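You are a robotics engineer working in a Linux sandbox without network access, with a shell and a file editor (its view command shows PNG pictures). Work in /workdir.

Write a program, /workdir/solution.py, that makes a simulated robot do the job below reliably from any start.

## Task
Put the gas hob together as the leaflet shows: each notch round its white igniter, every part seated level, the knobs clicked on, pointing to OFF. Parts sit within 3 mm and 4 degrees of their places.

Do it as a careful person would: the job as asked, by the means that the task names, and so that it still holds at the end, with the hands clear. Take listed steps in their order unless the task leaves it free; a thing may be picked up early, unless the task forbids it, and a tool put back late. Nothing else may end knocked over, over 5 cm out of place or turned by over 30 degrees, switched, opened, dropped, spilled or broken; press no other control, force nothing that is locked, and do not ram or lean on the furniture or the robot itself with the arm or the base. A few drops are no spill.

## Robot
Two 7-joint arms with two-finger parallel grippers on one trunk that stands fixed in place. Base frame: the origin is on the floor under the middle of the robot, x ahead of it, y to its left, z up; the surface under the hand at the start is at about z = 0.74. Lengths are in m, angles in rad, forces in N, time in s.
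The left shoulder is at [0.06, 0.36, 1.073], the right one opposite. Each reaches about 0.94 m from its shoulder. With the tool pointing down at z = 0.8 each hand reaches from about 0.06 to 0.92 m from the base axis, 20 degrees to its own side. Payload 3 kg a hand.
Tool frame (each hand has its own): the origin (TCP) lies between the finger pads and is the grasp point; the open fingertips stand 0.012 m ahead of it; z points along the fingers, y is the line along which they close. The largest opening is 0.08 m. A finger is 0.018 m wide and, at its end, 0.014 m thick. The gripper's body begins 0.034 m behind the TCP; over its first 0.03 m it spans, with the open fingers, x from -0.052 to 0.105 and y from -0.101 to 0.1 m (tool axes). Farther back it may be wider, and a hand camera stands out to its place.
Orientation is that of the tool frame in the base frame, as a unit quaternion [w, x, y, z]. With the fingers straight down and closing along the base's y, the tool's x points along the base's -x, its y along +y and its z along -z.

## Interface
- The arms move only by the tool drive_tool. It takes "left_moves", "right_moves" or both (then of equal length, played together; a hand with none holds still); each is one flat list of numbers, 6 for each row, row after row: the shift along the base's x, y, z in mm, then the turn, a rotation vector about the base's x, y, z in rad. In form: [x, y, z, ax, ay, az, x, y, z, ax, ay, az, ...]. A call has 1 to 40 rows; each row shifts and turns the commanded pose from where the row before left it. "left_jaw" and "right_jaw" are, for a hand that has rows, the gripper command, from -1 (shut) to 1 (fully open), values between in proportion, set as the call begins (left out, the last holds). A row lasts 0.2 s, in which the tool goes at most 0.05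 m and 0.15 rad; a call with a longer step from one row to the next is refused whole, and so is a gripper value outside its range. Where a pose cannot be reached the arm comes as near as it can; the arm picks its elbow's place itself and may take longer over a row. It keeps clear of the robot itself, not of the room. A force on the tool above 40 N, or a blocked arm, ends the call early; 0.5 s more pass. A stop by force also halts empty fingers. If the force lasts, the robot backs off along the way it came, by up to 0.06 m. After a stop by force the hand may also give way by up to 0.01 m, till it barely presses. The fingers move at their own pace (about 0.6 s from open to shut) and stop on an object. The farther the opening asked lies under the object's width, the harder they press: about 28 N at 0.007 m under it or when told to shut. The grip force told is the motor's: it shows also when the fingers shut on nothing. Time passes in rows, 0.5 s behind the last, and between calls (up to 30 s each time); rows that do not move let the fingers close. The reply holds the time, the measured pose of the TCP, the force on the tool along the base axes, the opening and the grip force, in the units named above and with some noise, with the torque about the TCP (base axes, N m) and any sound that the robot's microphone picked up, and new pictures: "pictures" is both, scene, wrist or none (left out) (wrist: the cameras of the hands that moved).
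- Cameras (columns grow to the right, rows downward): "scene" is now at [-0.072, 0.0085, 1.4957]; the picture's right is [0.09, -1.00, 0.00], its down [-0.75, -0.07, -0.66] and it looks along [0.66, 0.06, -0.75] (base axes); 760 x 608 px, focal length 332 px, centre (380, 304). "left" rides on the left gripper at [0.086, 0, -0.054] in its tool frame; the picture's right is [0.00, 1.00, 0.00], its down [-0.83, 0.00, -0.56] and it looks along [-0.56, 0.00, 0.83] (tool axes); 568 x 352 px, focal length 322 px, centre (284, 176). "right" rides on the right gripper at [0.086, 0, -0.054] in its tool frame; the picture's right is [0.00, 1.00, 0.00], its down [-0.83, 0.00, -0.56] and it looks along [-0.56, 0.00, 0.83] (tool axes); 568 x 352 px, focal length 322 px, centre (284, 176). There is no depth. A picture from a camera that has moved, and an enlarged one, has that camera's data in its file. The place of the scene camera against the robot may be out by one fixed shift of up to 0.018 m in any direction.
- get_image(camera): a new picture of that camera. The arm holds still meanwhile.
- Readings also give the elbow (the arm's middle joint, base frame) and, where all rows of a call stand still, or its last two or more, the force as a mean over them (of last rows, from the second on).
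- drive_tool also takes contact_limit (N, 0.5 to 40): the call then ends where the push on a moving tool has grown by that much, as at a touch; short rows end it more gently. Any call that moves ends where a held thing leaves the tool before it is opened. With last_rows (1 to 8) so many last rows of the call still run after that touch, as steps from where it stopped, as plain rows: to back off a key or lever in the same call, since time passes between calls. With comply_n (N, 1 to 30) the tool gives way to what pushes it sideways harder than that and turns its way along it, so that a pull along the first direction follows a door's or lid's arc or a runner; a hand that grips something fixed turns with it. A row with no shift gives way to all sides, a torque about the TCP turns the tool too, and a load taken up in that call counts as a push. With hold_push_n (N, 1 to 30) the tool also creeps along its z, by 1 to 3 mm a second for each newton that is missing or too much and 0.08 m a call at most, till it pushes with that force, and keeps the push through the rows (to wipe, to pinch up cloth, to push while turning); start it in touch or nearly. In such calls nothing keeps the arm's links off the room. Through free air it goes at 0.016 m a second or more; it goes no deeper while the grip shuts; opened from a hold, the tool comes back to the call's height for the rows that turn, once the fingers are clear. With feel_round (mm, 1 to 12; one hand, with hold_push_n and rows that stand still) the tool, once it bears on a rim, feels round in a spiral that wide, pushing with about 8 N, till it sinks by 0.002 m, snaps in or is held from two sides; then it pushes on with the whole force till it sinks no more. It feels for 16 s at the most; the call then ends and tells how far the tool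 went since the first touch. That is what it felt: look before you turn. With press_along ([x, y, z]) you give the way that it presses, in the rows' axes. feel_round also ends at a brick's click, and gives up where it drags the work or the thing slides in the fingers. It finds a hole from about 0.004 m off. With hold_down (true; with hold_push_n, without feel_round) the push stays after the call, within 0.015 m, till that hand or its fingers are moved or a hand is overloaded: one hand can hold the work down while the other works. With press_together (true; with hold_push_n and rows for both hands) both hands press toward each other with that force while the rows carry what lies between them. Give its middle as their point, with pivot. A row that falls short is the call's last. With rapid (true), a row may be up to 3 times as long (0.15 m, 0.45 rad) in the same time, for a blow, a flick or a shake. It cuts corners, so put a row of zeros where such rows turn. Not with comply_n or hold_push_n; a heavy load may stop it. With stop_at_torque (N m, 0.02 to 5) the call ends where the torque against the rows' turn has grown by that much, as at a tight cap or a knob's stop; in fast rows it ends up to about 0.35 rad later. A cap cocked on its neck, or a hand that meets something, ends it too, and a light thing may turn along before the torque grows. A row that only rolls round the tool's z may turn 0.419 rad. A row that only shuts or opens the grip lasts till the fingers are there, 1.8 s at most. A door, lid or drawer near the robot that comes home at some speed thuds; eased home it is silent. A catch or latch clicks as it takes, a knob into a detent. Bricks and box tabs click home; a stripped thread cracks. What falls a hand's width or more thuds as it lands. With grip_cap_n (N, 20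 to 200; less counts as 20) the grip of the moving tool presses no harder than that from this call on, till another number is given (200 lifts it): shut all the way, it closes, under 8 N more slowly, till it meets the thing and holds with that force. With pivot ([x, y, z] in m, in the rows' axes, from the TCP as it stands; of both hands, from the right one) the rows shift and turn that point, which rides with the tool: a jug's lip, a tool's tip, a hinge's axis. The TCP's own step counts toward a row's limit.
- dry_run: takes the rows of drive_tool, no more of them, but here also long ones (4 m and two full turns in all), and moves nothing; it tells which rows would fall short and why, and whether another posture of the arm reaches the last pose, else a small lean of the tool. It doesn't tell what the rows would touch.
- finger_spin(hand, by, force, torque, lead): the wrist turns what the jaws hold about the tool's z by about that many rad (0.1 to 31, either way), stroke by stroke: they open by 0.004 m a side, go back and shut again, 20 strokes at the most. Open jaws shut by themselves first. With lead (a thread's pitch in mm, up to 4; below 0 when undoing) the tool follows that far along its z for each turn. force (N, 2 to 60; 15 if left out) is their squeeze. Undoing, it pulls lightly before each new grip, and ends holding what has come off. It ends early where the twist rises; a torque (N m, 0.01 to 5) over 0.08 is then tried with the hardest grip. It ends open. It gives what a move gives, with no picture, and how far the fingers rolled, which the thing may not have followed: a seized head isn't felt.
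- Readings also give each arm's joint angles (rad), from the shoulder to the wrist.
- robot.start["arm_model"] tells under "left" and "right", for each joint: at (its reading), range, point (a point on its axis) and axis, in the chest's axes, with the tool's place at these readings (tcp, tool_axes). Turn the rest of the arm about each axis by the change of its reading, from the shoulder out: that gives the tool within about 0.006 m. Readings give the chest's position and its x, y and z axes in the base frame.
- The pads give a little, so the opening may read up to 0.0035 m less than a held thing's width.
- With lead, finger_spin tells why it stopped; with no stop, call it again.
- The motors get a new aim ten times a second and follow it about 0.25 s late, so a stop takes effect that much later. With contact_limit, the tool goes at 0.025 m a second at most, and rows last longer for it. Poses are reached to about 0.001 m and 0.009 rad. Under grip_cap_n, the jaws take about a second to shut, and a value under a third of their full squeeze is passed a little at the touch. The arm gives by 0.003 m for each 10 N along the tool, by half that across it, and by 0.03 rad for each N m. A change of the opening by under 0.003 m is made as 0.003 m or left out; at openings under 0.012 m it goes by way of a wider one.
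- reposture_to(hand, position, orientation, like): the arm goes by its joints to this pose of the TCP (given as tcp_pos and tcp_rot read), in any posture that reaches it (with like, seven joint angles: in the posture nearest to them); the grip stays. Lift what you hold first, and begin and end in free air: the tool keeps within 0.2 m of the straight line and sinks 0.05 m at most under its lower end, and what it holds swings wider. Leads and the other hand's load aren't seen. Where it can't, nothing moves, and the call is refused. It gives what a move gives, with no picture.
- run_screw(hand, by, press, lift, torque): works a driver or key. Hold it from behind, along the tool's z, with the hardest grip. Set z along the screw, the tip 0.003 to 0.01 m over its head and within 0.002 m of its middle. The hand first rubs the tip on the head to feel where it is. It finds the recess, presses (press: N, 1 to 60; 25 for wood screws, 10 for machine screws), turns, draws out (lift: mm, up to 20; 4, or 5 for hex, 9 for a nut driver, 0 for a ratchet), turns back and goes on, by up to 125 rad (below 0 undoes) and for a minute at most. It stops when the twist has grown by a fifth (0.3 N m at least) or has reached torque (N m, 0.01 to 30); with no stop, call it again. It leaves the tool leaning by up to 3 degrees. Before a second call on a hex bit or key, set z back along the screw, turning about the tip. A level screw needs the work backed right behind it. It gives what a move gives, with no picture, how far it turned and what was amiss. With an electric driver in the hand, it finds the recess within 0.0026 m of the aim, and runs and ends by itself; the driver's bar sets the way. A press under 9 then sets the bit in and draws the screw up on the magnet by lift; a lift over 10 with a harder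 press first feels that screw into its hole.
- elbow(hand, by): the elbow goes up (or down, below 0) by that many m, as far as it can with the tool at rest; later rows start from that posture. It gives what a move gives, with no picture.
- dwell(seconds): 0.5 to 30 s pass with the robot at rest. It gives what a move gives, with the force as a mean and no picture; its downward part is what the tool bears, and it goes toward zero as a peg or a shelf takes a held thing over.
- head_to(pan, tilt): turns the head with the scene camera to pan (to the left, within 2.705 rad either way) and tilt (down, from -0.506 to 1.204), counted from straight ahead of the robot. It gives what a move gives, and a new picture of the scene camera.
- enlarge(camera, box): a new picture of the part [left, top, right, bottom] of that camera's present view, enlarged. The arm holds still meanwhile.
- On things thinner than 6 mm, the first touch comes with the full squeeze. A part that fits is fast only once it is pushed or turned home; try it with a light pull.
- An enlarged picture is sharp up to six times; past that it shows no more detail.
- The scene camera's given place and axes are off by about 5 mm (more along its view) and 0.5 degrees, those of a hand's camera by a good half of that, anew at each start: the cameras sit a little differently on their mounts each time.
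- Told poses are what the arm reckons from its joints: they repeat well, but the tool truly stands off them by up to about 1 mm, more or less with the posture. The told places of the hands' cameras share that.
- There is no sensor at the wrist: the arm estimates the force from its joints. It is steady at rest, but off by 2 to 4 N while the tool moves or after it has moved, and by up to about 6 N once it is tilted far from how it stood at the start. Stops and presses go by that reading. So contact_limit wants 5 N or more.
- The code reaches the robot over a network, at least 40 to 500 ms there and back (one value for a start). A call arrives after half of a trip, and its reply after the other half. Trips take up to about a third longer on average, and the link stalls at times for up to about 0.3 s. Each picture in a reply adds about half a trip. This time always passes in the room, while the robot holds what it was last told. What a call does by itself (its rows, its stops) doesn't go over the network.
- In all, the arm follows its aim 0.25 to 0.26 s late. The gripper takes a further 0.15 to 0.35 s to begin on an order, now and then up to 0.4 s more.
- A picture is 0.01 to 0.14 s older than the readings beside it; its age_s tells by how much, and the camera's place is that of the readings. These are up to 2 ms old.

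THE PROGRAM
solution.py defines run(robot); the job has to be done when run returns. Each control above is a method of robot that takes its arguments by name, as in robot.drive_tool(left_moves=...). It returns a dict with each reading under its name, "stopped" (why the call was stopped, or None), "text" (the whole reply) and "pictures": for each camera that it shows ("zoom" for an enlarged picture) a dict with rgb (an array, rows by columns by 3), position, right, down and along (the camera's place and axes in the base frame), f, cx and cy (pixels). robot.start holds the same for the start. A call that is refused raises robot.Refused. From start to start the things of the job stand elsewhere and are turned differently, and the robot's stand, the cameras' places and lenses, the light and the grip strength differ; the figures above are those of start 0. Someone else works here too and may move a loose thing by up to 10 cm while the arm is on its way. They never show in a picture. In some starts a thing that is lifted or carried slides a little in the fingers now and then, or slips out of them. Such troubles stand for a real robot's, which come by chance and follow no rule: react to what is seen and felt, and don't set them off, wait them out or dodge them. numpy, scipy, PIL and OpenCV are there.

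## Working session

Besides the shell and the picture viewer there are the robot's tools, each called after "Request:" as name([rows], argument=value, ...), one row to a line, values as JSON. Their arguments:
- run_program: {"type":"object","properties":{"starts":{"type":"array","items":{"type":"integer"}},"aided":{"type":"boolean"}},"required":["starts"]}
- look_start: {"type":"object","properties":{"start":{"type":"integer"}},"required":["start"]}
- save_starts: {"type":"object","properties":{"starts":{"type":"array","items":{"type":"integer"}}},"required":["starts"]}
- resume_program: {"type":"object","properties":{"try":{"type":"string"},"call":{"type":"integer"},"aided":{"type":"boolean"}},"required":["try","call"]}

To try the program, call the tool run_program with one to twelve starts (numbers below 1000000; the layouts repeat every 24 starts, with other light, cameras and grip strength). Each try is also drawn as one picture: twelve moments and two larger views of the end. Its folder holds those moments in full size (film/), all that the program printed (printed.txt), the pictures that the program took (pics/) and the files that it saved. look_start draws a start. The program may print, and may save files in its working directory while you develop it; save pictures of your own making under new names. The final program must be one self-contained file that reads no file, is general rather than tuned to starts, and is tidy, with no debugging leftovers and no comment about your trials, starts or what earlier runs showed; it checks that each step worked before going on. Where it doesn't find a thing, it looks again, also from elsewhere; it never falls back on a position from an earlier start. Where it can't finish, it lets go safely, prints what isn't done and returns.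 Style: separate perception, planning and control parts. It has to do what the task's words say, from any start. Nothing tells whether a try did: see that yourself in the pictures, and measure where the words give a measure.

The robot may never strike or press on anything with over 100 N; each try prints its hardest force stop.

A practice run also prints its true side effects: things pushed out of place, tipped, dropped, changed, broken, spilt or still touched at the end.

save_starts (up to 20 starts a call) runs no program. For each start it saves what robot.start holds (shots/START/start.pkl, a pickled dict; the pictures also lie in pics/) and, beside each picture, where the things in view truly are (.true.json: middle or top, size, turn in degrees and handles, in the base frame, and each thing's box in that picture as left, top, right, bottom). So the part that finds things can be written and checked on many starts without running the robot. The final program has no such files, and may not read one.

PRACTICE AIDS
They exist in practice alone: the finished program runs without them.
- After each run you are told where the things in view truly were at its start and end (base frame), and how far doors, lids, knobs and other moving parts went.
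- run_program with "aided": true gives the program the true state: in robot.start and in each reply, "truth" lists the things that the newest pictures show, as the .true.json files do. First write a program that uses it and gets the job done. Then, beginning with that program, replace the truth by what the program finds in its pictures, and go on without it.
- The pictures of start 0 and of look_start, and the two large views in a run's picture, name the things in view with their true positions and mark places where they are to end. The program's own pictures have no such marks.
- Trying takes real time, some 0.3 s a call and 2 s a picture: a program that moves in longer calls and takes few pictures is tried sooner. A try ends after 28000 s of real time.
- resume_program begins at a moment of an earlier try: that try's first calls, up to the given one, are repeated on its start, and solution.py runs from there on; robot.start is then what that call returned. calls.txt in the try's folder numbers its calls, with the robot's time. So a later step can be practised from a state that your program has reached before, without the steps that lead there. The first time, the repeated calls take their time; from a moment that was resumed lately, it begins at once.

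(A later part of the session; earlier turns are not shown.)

Request:
run_program(starts=[0,1,2,3,4,5,7,11], aided=true)

```text
start 0: the program ran to its end; ended at 2228 s after 1018 calls; force stops 0; side effects: none; picture: runs/031_start0/film.png
truly, at the start (base frame, m): wok burner base middle [0.664, -0.23, 0.752], turned -58.0 degrees; brass flame ring middle [0.781, 0.656, 0.748], turned -101.0 degrees; black ring cap middle [0.636, 0.69, 0.745], turned -100.0 degrees; brass inner crown middle [0.474, -0.2, 0.749], turned -64.0 degrees; wok burner cap middle [0.502, -0.269, 0.746], turned -93.0 degrees; large burner crown middle [0.64, -0.365, 0.75], turned -128.0 degrees; large burner cap middle [0.764, -0.434, 0.746], turned -95.0 degrees; small burner crown middle [0.615, -0.474, 0.75], turned -120.0 degrees; small burner cap middle [0.901, -0.4, 0.746], turned -93.0 degrees; knob bezel middle [0.416, -0.306, 0.744], turned -108.0 degrees; knob bezel middle [0.429, -0.408, 0.744], turned -94.0 degrees; knob bezel middle [0.434, -0.491, 0.744], turned -108.0 degrees; large pan support middle [0.518, 0.449, 0.768], turned -84.0 degrees; small pan support middle [0.844, 0.451, 0.768], turned -69.0 degrees; small pan support middle [0.909, -0.244, 0.768], turned -78.0 degrees; coffee pot ring middle [0.483, 0.642, 0.746], turned -89.0 degrees
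truly, at the end (base frame, m): wok burner base middle [0.704, 0.2, 0.794], turned -90.0 degrees; brass flame ring middle [0.703, 0.199, 0.802], turned 74.0 degrees; black ring cap middle [0.703, 0.198, 0.809], turned -108.0 degrees; wok burner cap middle [0.704, 0.201, 0.817], turned -82.0 degrees; large burner crown middle [0.724, -0.015, 0.792], turned -90.0 degrees; large burner cap middle [0.724, -0.015, 0.802], turned -87.0 degrees; small burner crown middle [0.525, -0.015, 0.792], turned -90.0 degrees; small burner cap middle [0.525, -0.015, 0.802], turned -97.0 degrees; knob bezel middle [0.47, 0.27, 0.784], turned -108.0 degrees; knob bezel middle [0.469, 0.13, 0.784], turned -50.0 degrees; knob bezel middle [0.469, 0.199, 0.784], turned -62.0 degrees; large pan support middle [0.705, 0.2, 0.808], turned -90.0 degrees; small pan support middle [0.589, -0.22, 0.768], turned 90.0 degrees; small pan support middle [0.909, -0.244, 0.768], turned -78.0 degrees; coffee pot ring middle [0.619, 0.001, 0.786], turned 87.0 degrees; control knob middle [0.47, 0.27, 0.8], turned -91.0 degrees

start 1: the program ran to its end; ended at 1417 s after 677 calls; force stops 0; side effects: none; picture: runs/031_start1/film.png
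truly, at the start (base frame, m): wok burner base middle [0.629, -0.222, 0.752], turned -55.0 degrees; brass flame ring middle [0.867, 0.641, 0.748], turned -105.0 degrees; black ring cap middle [0.633, 0.692, 0.745], turned -103.0 degrees; brass inner crown middle [0.457, -0.173, 0.749], turned -61.0 degrees; wok burner cap middle [0.445, -0.237, 0.746], turned -81.0 degrees; large burner crown middle [0.64, -0.365, 0.75], turned -128.0 degrees; large burner cap middle [0.767, -0.422, 0.746], turned -79.0 degrees; small burner crown middle [0.61, -0.48, 0.75], turned -129.0 degrees; small burner cap middle [0.89, -0.397, 0.746], turned -111.0 degrees; knob bezel middle [0.412, -0.304, 0.744], turned -81.0 degrees; knob bezel middle [0.412, -0.378, 0.744], turned -98.0 degrees; knob bezel middle [0.412, -0.495, 0.744], turned -88.0 degrees; large pan support middle [0.5, 0.457, 0.768], turned -80.0 degrees; small pan support middle [0.827, 0.461, 0.768], turned -90.0 degrees; small pan support middle [0.901, -0.235, 0.768], turned -99.0 degrees; coffee pot ring middle [0.472, 0.665, 0.746], turned -79.0 degrees
truly, at the end (base frame, m): wok burner base middle [0.705, 0.201, 0.794], turned -91.0 degrees; brass flame ring middle [0.705, 0.2, 0.802], turned 12.0 degrees; black ring cap middle [0.705, 0.201, 0.809], turned -109.0 degrees; brass inner crown middle [0.706, 0.201, 0.807], turned 25.0 degrees; wok burner cap middle [0.706, 0.2, 0.817], turned -89.0 degrees; large burner crown middle [0.725, -0.015, 0.792], turned -90.0 degrees; large burner cap middle [0.725, -0.016, 0.802], turned -40.0 degrees; small burner crown middle [0.525, -0.015, 0.792], turned -89.0 degrees; small burner cap middle [0.525, -0.016, 0.802], turned 170.0 degrees; knob bezel middle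 [0.469, 0.269, 0.784], turned -34.0 degrees; knob bezel middle [0.47, 0.129, 0.784], turned -53.0 degrees; knob bezel middle [0.47, 0.199, 0.784], turned -43.0 degrees; large pan support middle [0.705, 0.2, 0.808], turned 180.0 degrees; small pan support middle [0.726, -0.015, 0.808], turned -90.0 degrees; small pan support middle [0.525, -0.015, 0.808], turned 0.0 degrees; coffee pot ring middle [0.524, -0.015, 0.835], turned -90.0 degrees

start 2: the program ran to its end; ended at 1495 s after 704 calls; force stops 0; side effects: none; picture: runs/031_start2/film.png
truly, at the start (base frame, m): wok burner base middle [0.667, -0.18, 0.752], turned -66.0 degrees; brass flame ring middle [0.835, 0.728, 0.748], turned -97.0 degrees; black ring cap middle [0.699, 0.71, 0.745], turned -89.0 degrees; brass inner crown middle [0.441, -0.117, 0.749], turned -89.0 degrees; wok burner cap middle [0.535, -0.142, 0.746], turned -99.0 degrees; large burner crown middle [0.69, -0.315, 0.75], turned -128.0 degrees; large burner cap middle [0.816, -0.397, 0.746], turned -101.0 degrees; small burner crown middle [0.672, -0.453, 0.75], turned -151.0 degrees; small burner cap middle [0.911, -0.374, 0.746], turned -81.0 degrees; knob bezel middle [0.444, -0.177, 0.744], turned -93.0 degrees; knob bezel middle [0.457, -0.255, 0.744], turned -125.0 degrees; knob bezel middle [0.491, -0.365, 0.744], turned -100.0 degrees; large pan support middle [0.593, 0.499, 0.768], turned -86.0 degrees; small pan support middle [0.865, 0.503, 0.768], turned -80.0 degrees; small pan support middle [0.905, -0.205, 0.768], turned -105.0 degrees; coffee pot ring middle [0.514, 0.704, 0.746], turned -112.0 degrees
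truly, at the end (base frame, m): wok burner base middle [0.755, 0.249, 0.794], turned -89.0 degrees; brass flame ring middle [0.754, 0.249, 0.802], turned 47.0 degrees; black ring cap middle [0.756, 0.25, 0.809], turned -109.0 degrees; brass inner crown middle [0.756, 0.25, 0.807], turned -20.0 degrees; wok burner cap middle [0.756, 0.25, 0.817], turned -104.0 degrees; large burner crown middle [0.774, 0.035, 0.792], turned -90.0 degrees; large burner cap middle [0.774, 0.035, 0.802], turned -90.0 degrees; small burner crown middle [0.575, 0.035, 0.792], turned -90.0 degrees; small burner cap middle [0.575, 0.036, 0.802], turned -40.0 degrees; knob bezel middle [0.519, 0.249, 0.784], turned -2.0 degrees; knob bezel middle [0.519, 0.32, 0.784], turned -126.0 degrees; knob bezel middle [0.52, 0.179, 0.784], turned -60.0 degrees; large pan support middle [0.756, 0.25, 0.808], turned -90.0 degrees; small pan support middle [0.774, 0.035, 0.808], turned -90.0 degrees; small pan support middle [0.575, 0.034, 0.808], turned 0.0 degrees; coffee pot ring middle [0.574, 0.034, 0.835], turned -91.0 degrees

start 3: the program ran to its end; ended at 1510 s after 706 calls; force stops 0; side effects: none; picture: runs/031_start3/film.png
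truly, at the start (base frame, m): wok burner base middle [0.626, -0.223, 0.752], turned -75.0 degrees; brass flame ring middle [0.784, 0.629, 0.748], turned -80.0 degrees; black ring cap middle [0.612, 0.672, 0.745], turned -87.0 degrees; brass inner crown middle [0.471, -0.162, 0.749], turned -90.0 degrees; wok burner cap middle [0.424, -0.252, 0.746], turned -83.0 degrees; large burner crown middle [0.64, -0.365, 0.75], turned -128.0 degrees; large burner cap middle [0.75, -0.416, 0.746], turned -83.0 degrees; small burner crown middle [0.646, -0.508, 0.75], turned -148.0 degrees; small burner cap middle [0.883, -0.396, 0.746], turned -104.0 degrees; knob bezel middle [0.496, -0.27, 0.744], turned -95.0 degrees; knob bezel middle [0.443, -0.349, 0.744], turned -103.0 degrees; knob bezel middle [0.398, -0.495, 0.744], turned -88.0 degrees; large pan support middle [0.504, 0.464, 0.768], turned -95.0 degrees; small pan support middle [0.722, 0.451, 0.768], turned -90.0 degrees; small pan support middle [0.856, -0.239, 0.768], turned -99.0 degrees; coffee pot ring middle [0.415, 0.676, 0.746], turned -85.0 degrees
truly, at the end (base frame, m): wok burner base middle [0.704, 0.2, 0.794], turned -90.0 degrees; brass flame ring middle [0.704, 0.199, 0.802], turned -143.0 degrees; black ring cap middle [0.704, 0.2, 0.809], turned -92.0 degrees; brass inner crown middle [0.705, 0.2, 0.807], turned -3.0 degrees; wok burner cap middle [0.705, 0.199, 0.817], turned -87.0 degrees; large burner crown middle [0.725, -0.015, 0.792], turned -90.0 degrees; large burner cap middle [0.725, -0.016, 0.802], turned 63.0 degrees; small burner crown middle [0.525, -0.015, 0.792], turned -90.0 degrees; small burner cap middle [0.525, -0.016, 0.802], turned -48.0 degrees; knob bezel middle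 [0.47, 0.199, 0.784], turned -50.0 degrees; knob bezel middle [0.47, 0.269, 0.784], turned -105.0 degrees; knob bezel middle [0.469, 0.129, 0.784], turned -43.0 degrees; large pan support middle [0.706, 0.2, 0.808], turned -90.0 degrees; small pan support middle [0.725, -0.015, 0.808], turned -90.0 degrees; small pan support middle [0.525, -0.015, 0.808], turned -90.0 degrees; coffee pot ring middle [0.525, -0.015, 0.835], turned -90.0 degrees

start 4: the program ran to its end; ended at 1534 s after 726 calls; force stops 0; side effects: none; picture: runs/031_start4/film.png
truly, at the start (base frame, m): wok burner base middle [0.624, -0.131, 0.752], turned -69.0 degrees; brass flame ring middle [0.854, 0.75, 0.748], turned -102.0 degrees; black ring cap middle [0.646, 0.787, 0.745], turned -85.0 degrees; brass inner crown middle [0.43, -0.07, 0.749], turned -109.0 degrees; wok burner cap middle [0.466, -0.155, 0.746], turned -65.0 degrees; large burner crown middle [0.64, -0.265, 0.75], turned -128.0 degrees; large burner cap middle [0.764, -0.325, 0.746], turned -94.0 degrees; small burner crown middle [0.639, -0.402, 0.75], turned -123.0 degrees; small burner cap middle [0.883, -0.34, 0.746], turned -84.0 degrees; knob bezel middle [0.414, -0.24, 0.744], turned -76.0 degrees; knob bezel middle [0.416, -0.312, 0.744], turned -85.0 degrees; knob bezel middle [0.438, -0.422, 0.744], turned -74.0 degrees; large pan support middle [0.52, 0.572, 0.768], turned -90.0 degrees; small pan support middle [0.792, 0.553, 0.768], turned -105.0 degrees; small pan support middle [0.834, -0.139, 0.768], turned -87.0 degrees; coffee pot ring middle [0.44, 0.772, 0.746], turned -80.0 degrees
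truly, at the end (base frame, m): wok burner base middle [0.705, 0.301, 0.794], turned -90.0 degrees; brass flame ring middle [0.704, 0.301, 0.802], turned 15.0 degrees; black ring cap middle [0.705, 0.301, 0.809], turned -89.0 degrees; wok burner cap middle [0.705, 0.301, 0.817], turned -39.0 degrees; large burner crown middle [0.724, 0.085, 0.792], turned -89.0 degrees; large burner cap middle [0.725, 0.085, 0.802], turned -87.0 degrees; small burner crown middle [0.524, 0.085, 0.792], turned -90.0 degrees; small burner cap middle [0.525, 0.086, 0.802], turned -72.0 degrees; knob bezel middle [0.47, 0.37, 0.784], turned -46.0 degrees; knob bezel middle [0.469, 0.3, 0.784], turned -102.0 degrees; knob bezel middle [0.47, 0.229, 0.784], turned -30.0 degrees; large pan support middle [0.706, 0.3, 0.808], turned -90.0 degrees; small pan support middle [0.725, 0.085, 0.808], turned -90.0 degrees; small pan support middle [0.526, 0.085, 0.808], turned 0.0 degrees; coffee pot ring middle [0.525, 0.085, 0.835], turned -90.0 degrees; control knob middle [0.47, 0.37, 0.8], turned -90.0 degrees

start 5: the program ran to its end; ended at 1121 s after 574 calls; force stops 0; side effects: none; picture: runs/031_start5/film.png
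truly, at the start (base frame, m): wok burner base middle [0.63, -0.217, 0.752], turned -69.0 degrees; brass flame ring middle [0.753, 0.642, 0.748], turned -89.0 degrees; black ring cap middle [0.618, 0.63, 0.745], turned -87.0 degrees; brass inner crown middle [0.428, -0.185, 0.749], turned -107.0 degrees; wok burner cap middle [0.433, -0.259, 0.746], turned -79.0 degrees; large burner crown middle [0.623, -0.368, 0.75], turned -110.0 degrees; large burner cap middle [0.76, -0.425, 0.746], turned -96.0 degrees; small burner crown middle [0.657, -0.473, 0.75], turned -117.0 degrees; small burner cap middle [0.927, -0.403, 0.746], turned -65.0 degrees; knob bezel middle [0.457, -0.33, 0.744], turned -80.0 degrees; knob bezel middle [0.43, -0.404, 0.744], turned -122.0 degrees; knob bezel middle [0.439, -0.527, 0.744], turned -82.0 degrees; large pan support middle [0.534, 0.451, 0.768], turned -89.0 degrees; small pan support middle [0.818, 0.445, 0.768], turned -100.0 degrees; small pan support middle [0.829, -0.259, 0.768], turned -85.0 degrees; coffee pot ring middle [0.446, 0.646, 0.746], turned -120.0 degrees
truly, at the end (base frame, m): wok burner base middle [0.705, 0.199, 0.794], turned -90.0 degrees; brass flame ring middle [0.705, 0.2, 0.802], turned -93.0 degrees; black ring cap middle [0.704, 0.2, 0.809], turned -90.0 degrees; brass inner crown middle [0.705, 0.199, 0.807], turned -36.0 degrees; wok burner cap middle [0.705, 0.2, 0.817], turned -83.0 degrees; large burner crown middle [0.725, -0.015, 0.792], turned -90.0 degrees; large burner cap middle [0.725, -0.015, 0.802], turned -55.0 degrees; small burner crown middle [0.525, -0.015, 0.792], turned -89.0 degrees; small burner cap middle [0.525, -0.015, 0.802], turned 170.0 degrees; knob bezel middle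 [0.471, 0.13, 0.784], turned -38.0 degrees; knob bezel middle [0.47, 0.2, 0.784], turned -78.0 degrees; knob bezel middle [0.469, 0.27, 0.784], turned 112.0 degrees; large pan support middle [0.706, 0.2, 0.808], turned -90.0 degrees; small pan support middle [0.525, -0.015, 0.808], turned 180.0 degrees; small pan support middle [0.726, -0.016, 0.808], turned -90.0 degrees; coffee pot ring middle [0.524, -0.014, 0.835], turned -90.0 degrees

start 7: the program ran to its end; ended at 1353 s after 650 calls; force stops 0; side effects: none; picture: runs/031_start7/film.png
truly, at the start (base frame, m): wok burner base middle [0.659, -0.227, 0.752], turned -81.0 degrees; brass flame ring middle [0.771, 0.672, 0.748], turned -106.0 degrees; black ring cap middle [0.611, 0.688, 0.745], turned -113.0 degrees; brass inner crown middle [0.453, -0.171, 0.749], turned -92.0 degrees; wok burner cap middle [0.519, -0.263, 0.746], turned -76.0 degrees; large burner crown middle [0.645, -0.368, 0.75], turned -99.0 degrees; large burner cap middle [0.764, -0.418, 0.746], turned -106.0 degrees; small burner crown middle [0.615, -0.469, 0.75], turned -117.0 degrees; small burner cap middle [0.934, -0.405, 0.746], turned -73.0 degrees; knob bezel middle [0.393, -0.239, 0.744], turned -87.0 degrees; knob bezel middle [0.439, -0.325, 0.744], turned -108.0 degrees; knob bezel middle [0.401, -0.448, 0.744], turned -92.0 degrees; large pan support middle [0.541, 0.456, 0.768], turned -97.0 degrees; small pan support middle [0.759, 0.465, 0.768], turned -87.0 degrees; small pan support middle [0.845, -0.245, 0.768], turned -94.0 degrees; coffee pot ring middle [0.46, 0.646, 0.746], turned -108.0 degrees
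truly, at the end (base frame, m): wok burner base middle [0.704, 0.2, 0.794], turned -90.0 degrees; brass flame ring middle [0.704, 0.201, 0.802], turned -81.0 degrees; black ring cap middle [0.704, 0.201, 0.809], turned -101.0 degrees; brass inner crown middle [0.705, 0.201, 0.807], turned -5.0 degrees; wok burner cap middle [0.704, 0.202, 0.817], turned -49.0 degrees; large burner crown middle [0.724, -0.015, 0.792], turned -89.0 degrees; large burner cap middle [0.724, -0.016, 0.802], turned -95.0 degrees; small burner crown middle [0.525, -0.016, 0.792], turned -90.0 degrees; small burner cap middle [0.525, -0.015, 0.802], turned 102.0 degrees; knob bezel middle [0.469, 0.269, 0.784], turned -87.0 degrees; knob bezel middle [0.469, 0.199, 0.784], turned -63.0 degrees; knob bezel middle [0.47, 0.13, 0.784], turned -48.0 degrees; large pan support middle [0.705, 0.2, 0.808], turned -90.0 degrees; small pan support middle [0.725, -0.015, 0.808], turned -90.0 degrees; small pan support middle [0.525, -0.015, 0.808], turned -90.0 degrees; coffee pot ring middle [0.524, -0.015, 0.835], turned -90.0 degrees

start 11: the program ran to its end; ended at 1846 s after 954 calls; force stops 0; side effects: none; picture: runs/031_start11/film.png
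truly, at the start (base frame, m): wok burner base middle [0.611, -0.224, 0.752], turned -65.0 degrees; brass flame ring middle [0.771, 0.635, 0.748], turned -79.0 degrees; black ring cap middle [0.602, 0.653, 0.745], turned -101.0 degrees; brass inner crown middle [0.42, -0.171, 0.749], turned -61.0 degrees; wok burner cap middle [0.439, -0.234, 0.746], turned -89.0 degrees; large burner crown middle [0.639, -0.366, 0.75], turned -118.0 degrees; large burner cap middle [0.767, -0.431, 0.746], turned -84.0 degrees; small burner crown middle [0.622, -0.507, 0.75], turned -128.0 degrees; small burner cap middle [0.93, -0.41, 0.746], turned -114.0 degrees; knob bezel middle [0.446, -0.304, 0.744], turned -84.0 degrees; knob bezel middle [0.436, -0.377, 0.744], turned -97.0 degrees; knob bezel middle [0.432, -0.5, 0.744], turned -110.0 degrees; large pan support middle [0.501, 0.464, 0.768], turned -86.0 degrees; small pan support middle [0.777, 0.451, 0.768], turned -102.0 degrees; small pan support middle [0.873, -0.263, 0.768], turned -86.0 degrees; coffee pot ring middle [0.453, 0.667, 0.746], turned -88.0 degrees
truly, at the end (base frame, m): wok burner base middle [0.704, 0.2, 0.794], turned -89.0 degrees; brass flame ring middle [0.704, 0.2, 0.802], turned 59.0 degrees; black ring cap middle [0.704, 0.199, 0.809], turned -90.0 degrees; wok burner cap middle [0.705, 0.199, 0.817], turned -65.0 degrees; large burner crown middle [0.725, -0.015, 0.792], turned -89.0 degrees; large burner cap middle [0.725, -0.015, 0.802], turned -88.0 degrees; small burner crown middle [0.525, -0.015, 0.792], turned -90.0 degrees; small burner cap middle [0.525, -0.015, 0.802], turned 93.0 degrees; knob bezel middle [0.47, 0.129, 0.784], turned -39.0 degrees; knob bezel middle [0.469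, 0.199, 0.784], turned -65.0 degrees; knob bezel middle [0.469, 0.27, 0.784], turned -108.0 degrees; large pan support middle [0.705, 0.2, 0.808], turned -90.0 degrees; small pan support middle [0.777, 0.451, 0.768], turned -102.0 degrees; small pan support middle [0.724, -0.015, 0.81], turned 90.0 degrees; coffee pot ring middle [0.62, 0.0, 0.786], turned 88.0 degrees; control knob middle [0.47, 0.27, 0.8], turned -91.0 degrees
```

```bash
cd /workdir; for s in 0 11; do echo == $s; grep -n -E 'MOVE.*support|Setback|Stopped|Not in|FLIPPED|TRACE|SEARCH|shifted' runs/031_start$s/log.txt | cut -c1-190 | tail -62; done
```

```text
== 0
9:FLIPPED brass flame ring True 530.1 82.2 779.6 y89.8 t0.1
13:TRACE brass flame ring 530.1 82.2 779.6 y89.8 t0.1 -> 529.9 83.3 778.3 y-0.0 t0.2
18:FLIPPED coffee pot ring True 620.4 0.9 779.8 y89.8 t0.3
22:TRACE coffee pot ring 620.4 0.9 779.8 y89.8 t0.3 -> 619.1 2.2 779.9 y0.0 t0.2
27:FLIPPED brass inner crown True 560.0 -59.5 781.1 y89.9 t0.2
32:TRACE brass inner crown 560.0 -59.5 781.1 y89.9 t0.2 -> UPTURNED 558.1 -57.8 780.0 y0.0 t0.1
88:TRACE brass inner crown 550.6 52.0 778.8 y90.0 t0.5 -> 551.0 51.9 779.5 y-0.0 t0.2
220:Setback with the right knob: the control knob doesn't sit right.
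235:[529] t=1128 MOVE left large pan support g0 at 517.2 449.6 739.7 y6.2 t0.1 cost 0.0 lean 0 head 6 -> pan support of the wok burner
249:[549] t=1168 MOVE left small pan support g0 at 842.3 451.1 740.9 y21.0 t0.1 cost 0.3 lean 8 head 21 -> pan support of the large burner
259:Setback with the pan support of the large burner: the small pan support doesn't sit right.
260:[577] t=1229 MOVE right small pan support g0 at 723.5 -13.9 781.5 y0.6 t1.5 cost 0.2 lean 0 head 91 -> pan support of the large burner
269:Setback with the pan support of the large burner: the small pan support catches on its way down.
272:TRACE small pan support 709.6 -219.0 739.9 y0.1 t0.4 -> 708.9 -218.4 739.8 y0.0 t0.1
273:[622] t=1315 MOVE right small pan support g0 at 708.9 -218.4 739.8 y0.0 t0.1 cost 0.3 lean 0 head 0 -> pan support of the large burner
283:Setback with the pan support of the large burner: the small pan support doesn't sit right.
284:[649] t=1400 MOVE left small pan support g0 at 722.6 -14.2 781.8 y0.0 t1.5 cost 0.4 lean 8 head -90 -> pan support of the large burner
293:Setback with the pan support of the large burner: the small pan support catches on its way down.
296:TRACE small pan support 589.6 -219.9 739.7 y-0.3 t0.1 -> 587.8 -219.7 739.9 y-0.1 t0.2
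297:[696] t=1494 MOVE right small pan support g0 at 587.8 -219.7 739.9 y-0.1 t0.2 cost 1.8 lean 22 head -0 -> pan support of the large burner
307:Setback with the pan support of the large burner: the small pan support doesn't sit right.
308:[721] t=1573 MOVE right small pan support g0 at 722.9 -14.1 781.7 y-0.1 t1.5 cost 2.4 lean 30 head 90 -> pan support of the large burner
318:Setback with the pan support of the large burner: the small pan support doesn't sit right.
319:[747] t=1624 MOVE left small pan support g0 at 723.0 -14.5 781.9 y-0.3 t1.4 cost 2.6 lean 30 head -180 -> pan support of the large burner
334:Setback with the pan support of the large burner: the small pan support doesn't sit right.
335:[791] t=1717 MOVE left small pan support g0 at 722.9 -13.4 781.4 y0.2 t1.5 cost 3.2 lean 30 head 91 -> pan support of the large burner
345:Setback with the pan support of the large burner: the small pan support doesn't sit right.
346:[820] t=1779 MOVE right small pan support g0 at 722.8 -13.7 781.3 y0.1 t1.5 cost 6.0 lean 0 head 0 -> pan support of the large burner
356:Setback with the pan support of the large burner: the small pan support doesn't sit right.
357:[846] t=1828 MOVE right small pan support g0 at 722.7 -13.4 781.4 y0.0 t1.5 cost 6.5 lean 0 head 180 -> pan support of the large burner
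369:Setback with the pan support of the large burner: the small pan support doesn't sit right.
370:[876] t=1891 MOVE right small pan support g0 at 722.5 -14.3 781.7 y-0.0 t1.4 cost 8.4 lean 30 head -0 -> pan support of the large burner
380:Setback with the pan support of the large burner: the small pan support doesn't sit right.
381:[902] t=1942 MOVE right small pan support g0 at 722.7 -14.2 781.5 y0.0 t1.5 cost 8.5 lean 22 head -90 -> pan support of the large burner
390:Setback with the pan support of the large burner: the small pan support catches on its way down.
393:TRACE small pan support 680.2 -219.2 739.4 y0.1 t0.2 -> 679.0 -218.9 739.9 y90.1 t0.2
394:[946] t=2032 MOVE right small pan support g0 at 679.0 -218.9 739.9 y90.1 t0.2 cost 6.1 lean 0 head 0 -> pan support of the large burner
404:Setback with the pan support of the large burner: the small pan support doesn't sit right.
405:[971] t=2109 MOVE left small pan support g0 at 722.6 -14.4 781.7 y0.0 t1.5 cost 12.4 lean 8 head -90 -> pan support of the large burner
414:Setback with the pan support of the large burner: the small pan support catches on its way down.
417:TRACE small pan support 589.6 -219.1 739.7 y0.3 t0.1 -> 587.7 -219.0 740.0 y0.5 t0.2
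418:Stopped: there is no getting on with the pan support of the large burner.
419:Not in place: pan support of the large burner, pan support of the small burner, coffee pot ring.
== 11
8:FLIPPED brass flame ring True 529.8 79.0 780.0 y90.3 t0.2
12:TRACE brass flame ring 529.8 79.0 780.0 y90.3 t0.2 -> 528.2 78.1 778.9 y0.0 t0.3
17:FLIPPED coffee pot ring True 620.6 -1.2 779.7 y89.4 t0.3
20:TRACE coffee pot ring 620.6 -1.2 779.7 y89.4 t0.3 -> 620.1 -0.6 780.0 y-2.6 t0.3
25:FLIPPED brass inner crown True 559.6 -61.6 778.9 y-89.9 t0.2
31:TRACE brass inner crown 559.6 -61.6 778.9 y-89.9 t0.2 -> UPTURNED 559.1 -61.2 780.2 y-0.0 t0.1
83:TRACE brass inner crown 549.8 50.0 781.1 y90.3 t0.1 -> 548.7 48.5 780.0 y0.0 t0.2
136:[342] t=699 MOVE right small pan support g0 at 873.5 -262.3 740.1 y4.5 t0.1 cost 1.0 lean 15 head 5 -> 790.6 -209.8 740.4 y4.5 t0.0
221:[495] t=974 MOVE left large pan support g0 at 498.5 463.1 739.4 y4.5 t0.1 cost 0.0 lean 0 head 4 -> pan support of the wok burner
236:[518] t=1018 MOVE right small pan support g0 at 791.5 -209.9 739.7 y4.4 t0.1 cost 0.0 lean 0 head 4 -> pan support of the large burner
248:Setback with the pan support of the large burner: the small pan support doesn't sit right.
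249:[550] t=1078 MOVE right small pan support g0 at 724.3 -15.7 781.8 y0.2 t1.3 cost 0.2 lean 0 head 90 -> pan support of the large burner
263:Setback with the pan support of the large burner: the small pan support doesn't sit right.
264:[589] t=1141 MOVE left small pan support g0 at 724.6 -15.5 781.7 y-0.0 t1.3 cost 0.4 lean 8 head -90 -> pan support of the large burner
276:Setback with the pan support of the large burner: the small pan support doesn't sit right.
277:[626] t=1209 MOVE right small pan support g0 at 722.6 -14.8 782.3 y0.1 t1.2 cost 0.5 lean 0 head 180 -> pan support of the large burner
287:Setback with the pan support of the large burner: the small pan support doesn't sit right.
288:[652] t=1259 MOVE right small pan support g0 at 723.2 -15.1 781.9 y0.2 t1.4 cost 2.4 lean 30 head 0 -> pan support of the large burner
298:Setback with the pan support of the large burner: the small pan support doesn't sit right.
299:[678] t=1304 MOVE right small pan support g0 at 723.1 -15.0 781.8 y0.1 t1.3 cost 2.5 lean 30 head 90 -> pan support of the large burner
311:Setback with the pan support of the large burner: the small pan support doesn't sit right.
312:[710] t=1359 MOVE right small pan support g0 at 723.3 -14.8 781.8 y0.3 t1.3 cost 2.5 lean 22 head -90 -> pan support of the large burner
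322:Setback with the pan support of the large burner: the small pan support doesn't sit right.
323:[735] t=1408 MOVE left small pan support g0 at 723.6 -14.9 781.8 y-0.1 t1.4 cost 2.6 lean 30 head -180 -> pan support of the large burner
333:Setback with the pan support of the large burner: the small pan support doesn't sit right.
334:[764] t=1470 MOVE left small pan support g0 at 723.0 -16.0 781.9 y0.2 t1.2 cost 3.2 lean 30 head 91 -> pan support of the large burner
348:Setback with the pan support of the large burner: the small pan support doesn't sit right.
349:[807] t=1546 MOVE right small pan support g0 at 722.4 -14.7 782.6 y0.2 t1.1 cost 6.0 lean 0 head 0 -> pan support of the large burner
359:Setback with the pan support of the large burner: the small pan support doesn't sit right.
360:[832] t=1590 MOVE right small pan support g0 at 723.5 -15.7 781.9 y0.4 t1.3 cost 12.2 lean 0 head 90 -> pan support of the large burner
369:Setback with the pan support of the large burner: the small pan support catches on its way down.
372:TRACE small pan support 731.6 -220.6 739.8 y0.1 t0.2 -> 731.0 -220.5 739.8 y0.1 t0.1
373:[876] t=1667 MOVE right small pan support g0 at 731.0 -220.5 739.8 y0.1 t0.1 cost 6.3 lean 0 head 0 -> pan support of the large burner
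383:Setback with the pan support of the large burner: the small pan support doesn't sit right.
384:[900] t=1742 MOVE left small pan support g0 at 723.3 -14.9 781.8 y0.1 t1.3 cost 12.4 lean 8 head -90 -> pan support of the large burner
394:Setback with the pan support of the large burner: the small pan support doesn't sit right.
395:[927] t=1797 MOVE right small pan support g0 at 722.8 -14.4 782.5 y0.3 t1.2 cost 14.4 lean 30 head 0 -> pan support of the large burner
405:Setback with the pan support of the large burner: the small pan support doesn't sit right.
406:Stopped: there is no getting on with the pan support of the large burner.
407:Not in place: pan support of the large burner, pan support of the small burner, coffee pot ring.
```

```bash
cd /workdir; for s in 1 2 3 4 5 7; do echo == $s; grep -E 'upturned.*->|Setback|setback|Stopped|Not in|FLIPPED|TRACE|LYING|SEARCH|shifted|ERR|END|Trace|Error' runs/031_start$s/log.txt | cut -c1-150; done; cat dev/plan_test.py
```

```text
== 1
FLIPPED large burner cap True 519.8 60.4 800.1 y-90.0 t0.2
  LYING large burner cap q0.77 gap -4.3 618.9 9.2 775.8 y0.0 t0.1
  LYING upturned large burner cap q0.74 gap 0.1 618.7 9.3 780.1 y-0.0 t0.1
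TRACE large burner cap 519.8 60.4 800.1 y-90.0 t0.2 -> UPTURNED 618.7 9.3 780.1 y-0.0 t0.1
FLIPPED small burner cap True 570.7 -60.7 778.9 y-89.8 t0.0
  LYING small burner cap q0.82 gap -4.4 570.3 -60.4 775.6 y-0.0 t0.0
  LYING upturned small burner cap q0.74 gap -0.3 570.3 -60.4 779.6 y-0.0 t0.1
TRACE small burner cap 570.7 -60.7 778.9 y-89.8 t0.0 -> UPTURNED 570.3 -60.4 779.6 y-0.0 t0.1
setback the grip on the knob bezel is wrong
setback the knob bezel isn't where it was
FLIPPED knob bezel False 412.2 -304.1 740.0 y0.0 t0.0
  LYING knob bezel q0.54 gap -0.7 488.9 -363.7 739.3 y0.0 t0.0
TRACE knob bezel 412.2 -304.1 740.0 y0.0 t0.0 -> 488.9 -363.7 739.3 y0.0 t0.0
Setback with the wok burner base: the left hand didn't arrive: stopped in row 5 (left hand): the held thing left the tool; the commanded pose is now t
  LYING wok burner base q0.55 gap -0.8 629.7 -220.2 739.5 y42.2 t0.3
TRACE wok burner base 629.7 -222.1 801.2 y45.9 t0.0 -> 629.7 -220.2 739.5 y42.2 t0.3
Setback with the wok burner cap: the left hand didn't arrive: stopped in row 3 (left hand): the held thing left the tool; the commanded pose is now th
  LYING wok burner cap q0.62 gap -3.8 704.8 201.2 811.0 y0.4 t0.3
  LYING upturned wok burner cap q0.45 gap -2.1 705.0 201.1 815.0 y0.0 t2.4
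TRACE wok burner cap 706.0 200.3 821.3 y-4.2 t0.2 -> 704.8 201.2 811.0 y0.4 t0.3
[337] t=712 MOVE right upturned large burner cap g0 at 618.7 9.3 780.1 y-0.0 t0.1 cost 0.0 lean 0 head 45 -> 550.0 0.0 1000.0 y-45.0 t0.0
  LYING large burner cap q0.79 gap -0.7 621.2 -10.4 779.4 y0.0 t0.1
  LYING upturned large burner cap q0.45 gap 3.5 621.2 -10.4 783.5 y-0.0 t0.2
TRACE large burner cap 621.7 -11.2 779.0 y-90.0 t0.2 -> 621.2 -10.4 779.4 y0.0 t0.1
[393] t=840 MOVE left upturned small burner cap g0 at 570.3 -60.4 779.6 y-0.0 t0.1 cost 0.0 lean 0 head -15 -> 550.0 0.0 1000.0 y15.0 t0.0
  LYING small burner cap q0.77 gap -0.7 542.0 49.5 779.4 y0.0 t0.1
  LYING upturned small burner cap q0.47 gap 3.5 542.0 49.6 783.5 y-0.0 t0.2
TRACE small burner cap 541.4 49.9 779.8 y89.8 t0.3 -> 542.0 49.5 779.4 y0.0 t0.1
ERR -0.0,1.0 -0.0,0.0 0.0,0.0 -0.0,0.0 1.0,1.0 -0.0,1.0 1.0,0.0 -0.0,-1.0 0.0,-1.0 -1.0,-1.0 -0.0,-1.0 -0.0,-1.0 -0.0,0.0 1.0,0.0 0.0,0.0 -1.0,0.0
END cpu 140 mem 436
== 2
FLIPPED small burner crown True 550.5 -29.4 780.0 y-89.8 t0.3
  LYING small burner crown q0.26 gap -2.5 550.9 -30.5 777.8 y-0.2 t0.3
  LYING upturned small burner crown q0.50 gap -1.1 550.4 -30.3 779.1 y0.0 t0.1
TRACE small burner crown 550.5 -29.4 780.0 y-89.8 t0.3 -> UPTURNED 550.4 -30.3 779.1 y0.0 t0.1
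FLIPPED brass inner crown True 489.7 20.4 778.7 y-89.7 t0.0
  LYING brass inner crown q0.47 gap -8.6 490.2 19.9 771.6 y0.0 t0.2
  LYING upturned brass inner crown q0.58 gap -0.5 490.2 19.9 779.7 y0.0 t0.2
TRACE brass inner crown 489.7 20.4 778.7 y-89.7 t0.0 -> UPTURNED 490.2 19.9 779.7 y0.0 t0.2
FLIPPED wok burner cap True 629.6 -9.5 779.3 y-90.5 t0.1
  LYING wok burner cap q0.73 gap -5.2 630.1 -8.2 775.0 y0.0 t0.1
  LYING upturned wok burner cap q0.65 gap -1.1 630.1 -8.1 779.0 y0.0 t0.1
TRACE wok burner cap 629.6 -9.5 779.3 y-90.5 t0.1 -> UPTURNED 630.1 -8.1 779.0 y0.0 t0.1
[188] t=451 MOVE left upturned small burner crown g0 at 550.4 -30.3 779.1 y0.0 t0.1 cost 0.0 lean 0 head -60 -> 550.0 0.0 1000.0 y60.0 t0.0
  LYING small burner crown q0.45 gap -1.1 550.1 -28.2 779.1 y-56.6 t0.1
  LYING upturned small burner crown q0.32 gap -11.8 550.0 -28.1 768.4 y0.1 t0.2
TRACE small burner crown 550.0 -28.8 779.7 y90.1 t0.2 -> 550.1 -28.2 779.1 y-56.6 t0.1
Setback with the brass flame ring: the left hand didn't arrive: stopped in row 7 (left hand): the held thing left the tool; the commanded pose is now 
  LYING brass flame ring q0.76 gap -1.3 836.9 740.9 738.9 y0.0 t0.1
TRACE brass flame ring 835.3 728.7 810.0 y0.0 t0.4 -> 836.9 740.9 738.9 y0.0 t0.1
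[294] t=676 MOVE left upturned brass inner crown g0 at 490.2 19.9 779.7 y0.0 t0.2 cost 0.0 lean 0 head 0 -> 550.0 0.0 1000.0 y0.0 t0.0
  LYING brass inner crown q0.53 gap -1.0 550.8 -17.1 779.1 y0.0 t0.2
  LYING upturned brass inner crown q0.41 gap 7.0 550.8 -17.2 787.2 y0.0 t0.2
TRACE brass inner crown 550.6 -19.0 778.6 y90.2 t0.3 -> 550.8 -17.1 779.1 y0.0 t0.2
[371] t=835 MOVE left upturned wok burner cap g0 at 630.1 -8.1 779.0 y0.0 t0.1 cost 0.0 lean 0 head -15 -> 550.0 0.0 1000.0 y15.0 t0.0
  LYING wok burner cap q0.68 gap -1.2 539.7 -22.8 778.9 y0.0 t0.1
  LYING upturned wok burner cap q0.44 gap 2.9 539.7 -22.8 782.9 y0.0 t0.0
TRACE wok burner cap 539.7 -19.1 778.7 y90.2 t0.1 -> 539.7 -22.8 778.9 y0.0 t0.1
ERR -0.0,-1.0 -1.0,0.0 -0.0,0.0 -1.0,-1.0 1.0,0.0 1.0,0.0 1.0,0.0 -1.0,0.0 -0.0,1.0 -1.0,0.0 -1.0,-1.0 -0.0,-1.0 1.0,0.0 -1.0,0.0 -0.0,-1.0 -1.0,-1.0
END cpu 146 mem 479
== 3
FLIPPED large burner crown True 599.8 -19.8 778.4 y-90.2 t0.2
  LYING large burner crown q0.34 gap -2.1 599.9 -20.7 779.2 y-1.0 t1.6
  LYING upturned large burner crown q0.59 gap -0.6 600.0 -20.5 779.7 y-0.0 t0.1
TRACE large burner crown 599.8 -19.8 778.4 y-90.2 t0.2 -> UPTURNED 600.0 -20.5 779.7 y-0.0 t0.1
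FLIPPED black ring cap True 530.4 80.4 778.7 y89.8 t0.2
  LYING black ring cap q0.45 gap -5.2 530.6 80.7 775.3 y-0.0 t0.3
  LYING upturned black ring cap q0.64 gap -1.1 530.5 80.7 779.3 y-0.0 t0.2
TRACE black ring cap 530.4 80.4 778.7 y89.8 t0.2 -> UPTURNED 530.5 80.7 779.3 y-0.0 t0.2
FLIPPED control knob True 530.7 -70.0 779.0 y-89.5 t0.3
  LYING control knob q0.38 gap 0.2 532.8 -69.4 784.3 y0.8 t12.3
  LYING upturned control knob q0.66 gap -0.4 531.1 -68.1 779.9 y-0.0 t0.1
TRACE control knob 530.7 -70.0 779.0 y-89.5 t0.3 -> UPTURNED 531.1 -68.1 779.9 y-0.0 t0.1
Setback with the wok burner base: the wok burner base isn't where it was.
  LYING wok burner base q0.48 gap -0.8 631.8 -293.6 739.6 y22.7 t0.1
TRACE wok burner base 626.4 -222.4 740.3 y26.1 t0.2 -> 631.8 -293.6 739.6 y22.7 t0.1
[206] t=503 MOVE left upturned large burner crown g0 at 600.0 -20.5 779.7 y-0.0 t0.1 cost 0.0 lean 0 head -0 -> 550.0 0.0 1000.0 y0.0 t0.0
  LYING large burner crown q0.60 gap -0.5 600.7 0.8 779.8 y0.7 t0.1
  LYING upturned large burner crown q0.40 gap -7.0 598.1 3.5 776.8 y0.1 t7.7
TRACE large burner crown 601.2 0.9 779.4 y90.1 t0.1 -> 600.7 0.8 779.8 y0.7 t0.1
[324] t=742 MOVE left upturned black ring cap g0 at 530.5 80.7 779.3 y-0.0 t0.2 cost 0.0 lean 0 head -0 -> 550.0 0.0 1000.0 y0.0 t0.0
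  LYING black ring cap q0.59 gap -0.5 550.6 161.2 780.0 y0.0 t0.2
  LYING upturned black ring cap q0.37 gap 2.9 550.7 161.3 783.4 y0.0 t0.2
TRACE black ring cap 550.1 161.2 778.9 y90.3 t0.1 -> 550.6 161.2 780.0 y0.0 t0.2
[492] t=1080 MOVE left upturned control knob g0 at 531.1 -68.1 779.9 y-0.0 t0.1 cost 0.1 lean 0 head -75 -> 550.0 0.0 1000.0 y75.0 t0.0
  LYING control knob q0.57 gap 0.3 550.8 42.4 780.6 y-76.3 t0.0
  LYING upturned control knob q0.38 gap -6.3 548.8 41.3 777.0 y-0.6 t11.8
TRACE control knob 550.4 40.8 779.2 y90.0 t0.5 -> 550.8 42.4 780.6 y-76.3 t0.0
ERR -1.0,0.0 -0.0,0.0 0.0,0.0 -1.0,-1.0 -0.0,0.0 -1.0,0.0 -0.0,-1.0 -0.0,-1.0 0.0,-1.0 -0.0,-1.0 -0.0,-1.0 -1.0,-1.0 1.0,0.0 -0.0,0.0 0.0,0.0 0.0,0.0
END cpu 162 mem 477
== 4
FLIPPED small burner crown True 549.3 10.0 778.6 y-89.6 t0.1
  LYING small burner crown q0.31 gap -1.3 548.3 11.8 779.1 y6.4 t0.2
  LYING upturned small burner crown q0.66 gap -0.5 548.2 11.6 779.9 y0.0 t0.1
TRACE small burner crown 549.3 10.0 778.6 y-89.6 t0.1 -> UPTURNED 548.2 11.6 779.9 y0.0 t0.1
FLIPPED brass inner crown True 489.1 -59.4 739.3 y-90.2 t0.1
  LYING brass inner crown q0.53 gap -8.8 488.4 -60.1 731.6 y-0.0 t0.1
  LYING upturned brass inner crown q0.64 gap -0.8 488.4 -60.1 739.6 y0.0 t0.1
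TRACE brass inner crown 489.1 -59.4 739.3 y-90.2 t0.1 -> UPTURNED 488.4 -60.1 739.6 y0.0 t0.1
FLIPPED wok burner cap True 599.6 59.6 779.3 y89.7 t0.2
  LYING wok burner cap q0.80 gap -4.4 599.1 60.2 776.0 y0.0 t0.0
  LYING upturned wok burner cap q0.75 gap -0.2 599.0 60.2 780.1 y-0.0 t0.0
TRACE wok burner cap 599.6 59.6 779.3 y89.7 t0.2 -> UPTURNED 599.0 60.2 780.1 y-0.0 t0.0
[184] t=443 MOVE left upturned small burner crown g0 at 548.2 11.6 779.9 y0.0 t0.1 cost 0.0 lean 0 head -15 -> 550.0 0.0 1000.0 y15.0 t0.0
  LYING small burner crown q0.59 gap -0.6 549.3 20.6 779.9 y-20.3 t0.1
  LYING upturned small burner crown q0.36 gap -5.5 551.5 19.5 778.3 y-0.0 t8.7
TRACE small burner crown 550.3 20.6 779.1 y90.0 t0.1 -> 549.3 20.6 779.9 y-20.3 t0.1
[274] t=631 MOVE right upturned brass inner crown g0 at 488.4 -60.1 739.6 y0.0 t0.1 cost 0.1 lean 0 head 90 -> 550.0 0.0 1000.0 y-90.0 t0.0
  LYING brass inner crown q0.64 gap -0.9 548.3 0.2 779.5 y-0.0 t0.2
  LYING upturned brass inner crown q0.48 gap 7.2 548.3 0.2 787.6 y0.0 t0.1
TRACE brass inner crown 549.0 -0.4 778.0 y-90.0 t0.1 -> 548.3 0.2 779.5 y-0.0 t0.2
[353] t=796 MOVE right upturned wok burner cap g0 at 599.0 60.2 780.1 y-0.0 t0.0 cost 0.0 lean 0 head 30 -> 550.0 0.0 1000.0 y-30.0 t0.0
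  LYING wok burner cap q0.80 gap -0.7 538.5 0.4 779.7 y-0.0 t0.0
  LYING upturned wok burner cap q0.52 gap 3.4 538.5 0.4 783.7 y-0.0 t0.1
TRACE wok burner cap 539.2 0.6 780.8 y-90.2 t0.2 -> 538.5 0.4 779.7 y-0.0 t0.0
Setback with the middle knob: the control knob isn't where it was.
  LYING control knob q0.60 gap -0.4 422.5 -364.8 740.1 y87.7 t0.2
  LYING upturned control knob q0.39 gap -8.3 423.4 -367.7 735.8 y-0.0 t14.3
TRACE control knob 518.2 -367.7 740.2 y86.0 t0.1 -> 422.5 -364.8 740.1 y87.7 t0.2
Setback with the right knob: the control knob doesn't sit right.
ERR -0.0,1.0 -1.0,0.0 -1.0,0.0 -1.0,1.0 -0.0,1.0 -0.0,1.0 -0.0,1.0 -0.0,0.0 0.0,1.0 -0.0,-0.0 -1.0,-0.0 -0.0,-1.0 -0.0,-0.0 1.0,-0.0 -0.0,0.0 1.0,0.0 
END cpu 138 mem 438
== 5
FLIPPED large burner cap True 611.0 10.2 780.1 y-89.8 t0.6
  LYING large burner cap q0.77 gap -4.5 611.0 10.1 776.3 y-0.0 t0.1
  LYING upturned large burner cap q0.71 gap -0.3 610.9 10.2 780.4 y0.0 t0.2
TRACE large burner cap 611.0 10.2 780.1 y-89.8 t0.6 -> UPTURNED 610.9 10.2 780.4 y0.0 t0.2
setback the small burner cap isn't where it was
FLIPPED small burner cap False 926.1 -401.8 740.8 y-0.0 t0.0
  LYING small burner cap q0.82 gap 0.4 875.7 -384.5 741.2 y0.0 t0.0
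  LYING upturned small burner cap q0.50 gap 3.3 877.3 -385.2 744.0 y-0.0 t0.0
TRACE small burner cap 926.1 -401.8 740.8 y-0.0 t0.0 -> 875.7 -384.5 741.2 y0.0 t0.0
FLIPPED knob bezel True 571.0 -59.0 779.2 y-89.5 t0.4
  LYING knob bezel q0.60 gap -0.5 570.9 -57.1 780.3 y0.0 t0.1
TRACE knob bezel 571.0 -59.0 779.2 y-89.5 t0.4 -> 570.9 -57.1 780.3 y0.0 t0.1
[269] t=537 MOVE right upturned large burner cap g0 at 610.9 10.2 780.4 y0.0 t0.2 cost 0.0 lean 0 head 45 -> 550.0 0.0 1000.0 y-45.0 t0.0
  LYING large burner cap q0.77 gap -0.8 621.0 -7.6 780.0 y0.0 t0.1
  LYING upturned large burner cap q0.43 gap 3.3 620.9 -7.6 784.0 y-0.0 t0.1
TRACE large burner cap 621.1 -9.1 780.9 y-90.0 t0.3 -> 621.0 -7.6 780.0 y0.0 t0.1
Setback with the small burner cap: the fingers met something on their way to the small burner cap.
ERR -0.0,-1.0 -0.0,0.0 0.0,0.0 -0.0,0.0 -0.0,-1.0 -1.0,0.0 -0.0,0.0 -0.0,0.0 0.0,0.0 -1.0,0.0 -0.0,0.0 1.0,0.0 1.0,0.0 1.0,-1.0 0.0,0.0 -1.0,1.0
END cpu 114 mem 480
== 7
FLIPPED large burner crown True 600.5 -20.8 779.4 y-90.2 t0.1
  LYING large burner crown q0.36 gap -1.1 600.7 -22.2 779.4 y-0.6 t0.2
  LYING upturned large burner crown q0.64 gap -0.3 600.5 -22.0 780.1 y-0.0 t0.1
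TRACE large burner crown 600.5 -20.8 779.4 y-90.2 t0.1 -> UPTURNED 600.5 -22.0 780.1 y-0.0 t0.1
FLIPPED black ring cap True 550.0 158.4 779.5 y89.8 t0.5
  LYING black ring cap q0.41 gap -5.1 548.9 156.7 775.5 y-0.0 t0.3
  LYING upturned black ring cap q0.54 gap -0.5 548.8 156.8 779.9 y0.0 t0.1
TRACE black ring cap 550.0 158.4 779.5 y89.8 t0.5 -> UPTURNED 548.8 156.8 779.9 y0.0 t0.1
FLIPPED control knob True 529.7 -71.5 778.8 y-90.2 t0.2
  LYING control knob q0.41 gap -0.0 531.9 -71.4 785.0 y0.3 t14.7
  LYING upturned control knob q0.67 gap 0.0 530.1 -72.6 780.4 y-0.0 t0.1
TRACE control knob 529.7 -71.5 778.8 y-90.2 t0.2 -> UPTURNED 530.1 -72.6 780.4 y-0.0 t0.1
[166] t=412 MOVE left upturned large burner crown g0 at 600.5 -22.0 780.1 y-0.0 t0.1 cost 0.0 lean 0 head -0 -> 550.0 0.0 1000.0 y0.0 t0.0
  LYING large burner crown q0.51 gap -0.7 599.8 7.0 779.8 y-0.3 t0.3
  LYING upturned large burner crown q0.35 gap -11.4 599.5 7.0 769.1 y0.0 t0.3
TRACE large burner crown 600.6 10.5 779.5 y90.1 t0.2 -> 599.8 7.0 779.8 y-0.3 t0.3
[279] t=632 MOVE left upturned black ring cap g0 at 548.8 156.8 779.9 y0.0 t0.1 cost 0.0 lean 0 head 0 -> 550.0 0.0 1000.0 y0.0 t0.0
  LYING black ring cap q0.53 gap -0.3 549.1 157.4 780.3 y-0.0 t0.4
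  LYING upturned black ring cap q0.34 gap 3.2 549.2 157.4 783.7 y0.0 t0.2
TRACE black ring cap 549.8 158.5 779.4 y89.8 t0.3 -> 549.1 157.4 780.3 y-0.0 t0.4
[446] t=948 MOVE left upturned control knob g0 at 530.1 -72.6 780.4 y-0.0 t0.1 cost 0.1 lean 0 head -60 -> 550.0 0.0 1000.0 y60.0 t0.0
  LYING control knob q0.49 gap 0.3 548.6 37.8 780.7 y-60.7 t0.0
  LYING upturned control knob q0.35 gap -5.2 546.6 38.9 777.5 y0.3 t9.1
TRACE control knob 549.4 39.0 779.3 y90.2 t0.3 -> 548.6 37.8 780.7 y-60.7 t0.0
ERR -1.0,0.0 -1.0,0.0 0.0,-1.0 -1.0,1.0 -0.0,1.0 -1.0,1.0 -1.0,2.0 -1.0,-1.0 0.0,0.0 -1.0,-1.0 -1.0,-1.0 -0.0,0.0 -0.0,0.0 -0.0,0.0 0.0,0.0 -1.0,0.0
END cpu 155 mem 481
exec(open('/workdir/dev/lib.py').read())
for s in map(int,sys.argv[1:]):
    t0=time.time(); cache=f'/tmp/world{s}.pkl'
    if not os.path.exists(cache):
        P=[loadpic(z) for z in sorted(glob.glob(f'/workdir/runs/009_start{s}/pics/*zoom.png'))]
        V=[View(p,np.eye(4)) for p in P]; seen=find_hob(V)
        true=shift(round(seen[0,3]/0.05-0.4)*0.05+0.02,round(seen[1,3]/0.05)*0.05,0.78)
        mount=inverse(V[0].told)@true@inverse(seen)@V[0].told
        V=[View(p,mount) for p in P]
        w=World(true,find_leaflet([View(loadpic(f'/workdir/runs/009_start{s}/pics/002_scene.png'),mount)],true))
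        find_parts(w,KINDS,V,*WORKTOP)
        pickle.dump((w.hob,w.leaflet,[(KINDS.index(p.kind),p.pose) for p in w.parts]),open(cache,'wb'))
    h,l,pp=pickle.load(open(cache,'rb')); w=World(h,l); w.parts=[Part(KINDS[k],levelled(p)) for k,p in pp]
    T=truth(s); bad=[]
    for p in w.parts:
        t=min(T,key=lambda t:np.hypot(*(p.pose[:2,3]-t['centre'][:2]))); d=np.hypot(*(p.pose[:2,3]-t['centre'][:2]))
        if p.kind is KNOB and d>0.02: continue
        if d>0.003 or t['name']!=p.kind.name: bad.append((p.kind.name,round(d*1000,1)))
    t1=time.time()
    st=pickle.load(open(f'/workdir/shots/{s}/start.pkl','rb'))
    R={k:Reach(st['arm_model'][k],np.array(st['chest position'])) for k in ('left','right')}
    pl=Planner(w,R); out=[]
    for place in PLACES:
        txt=''
        for _ in range(4):
            m=pl.next_move(place)
            if not m: txt+='FAIL'; break
            lean=np.degrees(np.arccos(-m.tool[2,2].clip(-1,1)))
            txt+='%s%s%s%s(%.1f)'%('' if m.part.kind is place.kind else '!',m.side[0].upper(),"'"*m.part.kind.grips.index(m.grip),'%.0f'%lean if abs(lean)>1 else '',m.cost); m.part.pose=m.goal; m.part.place=m.place
            if m.place: break
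        out.append(txt)
    print(s,h[:2,3],len(w.parts),bad,'%.0f %.0f'%(t1-t0,time.time()-t1),'\n  ',' '.join(out),flush=True)
```

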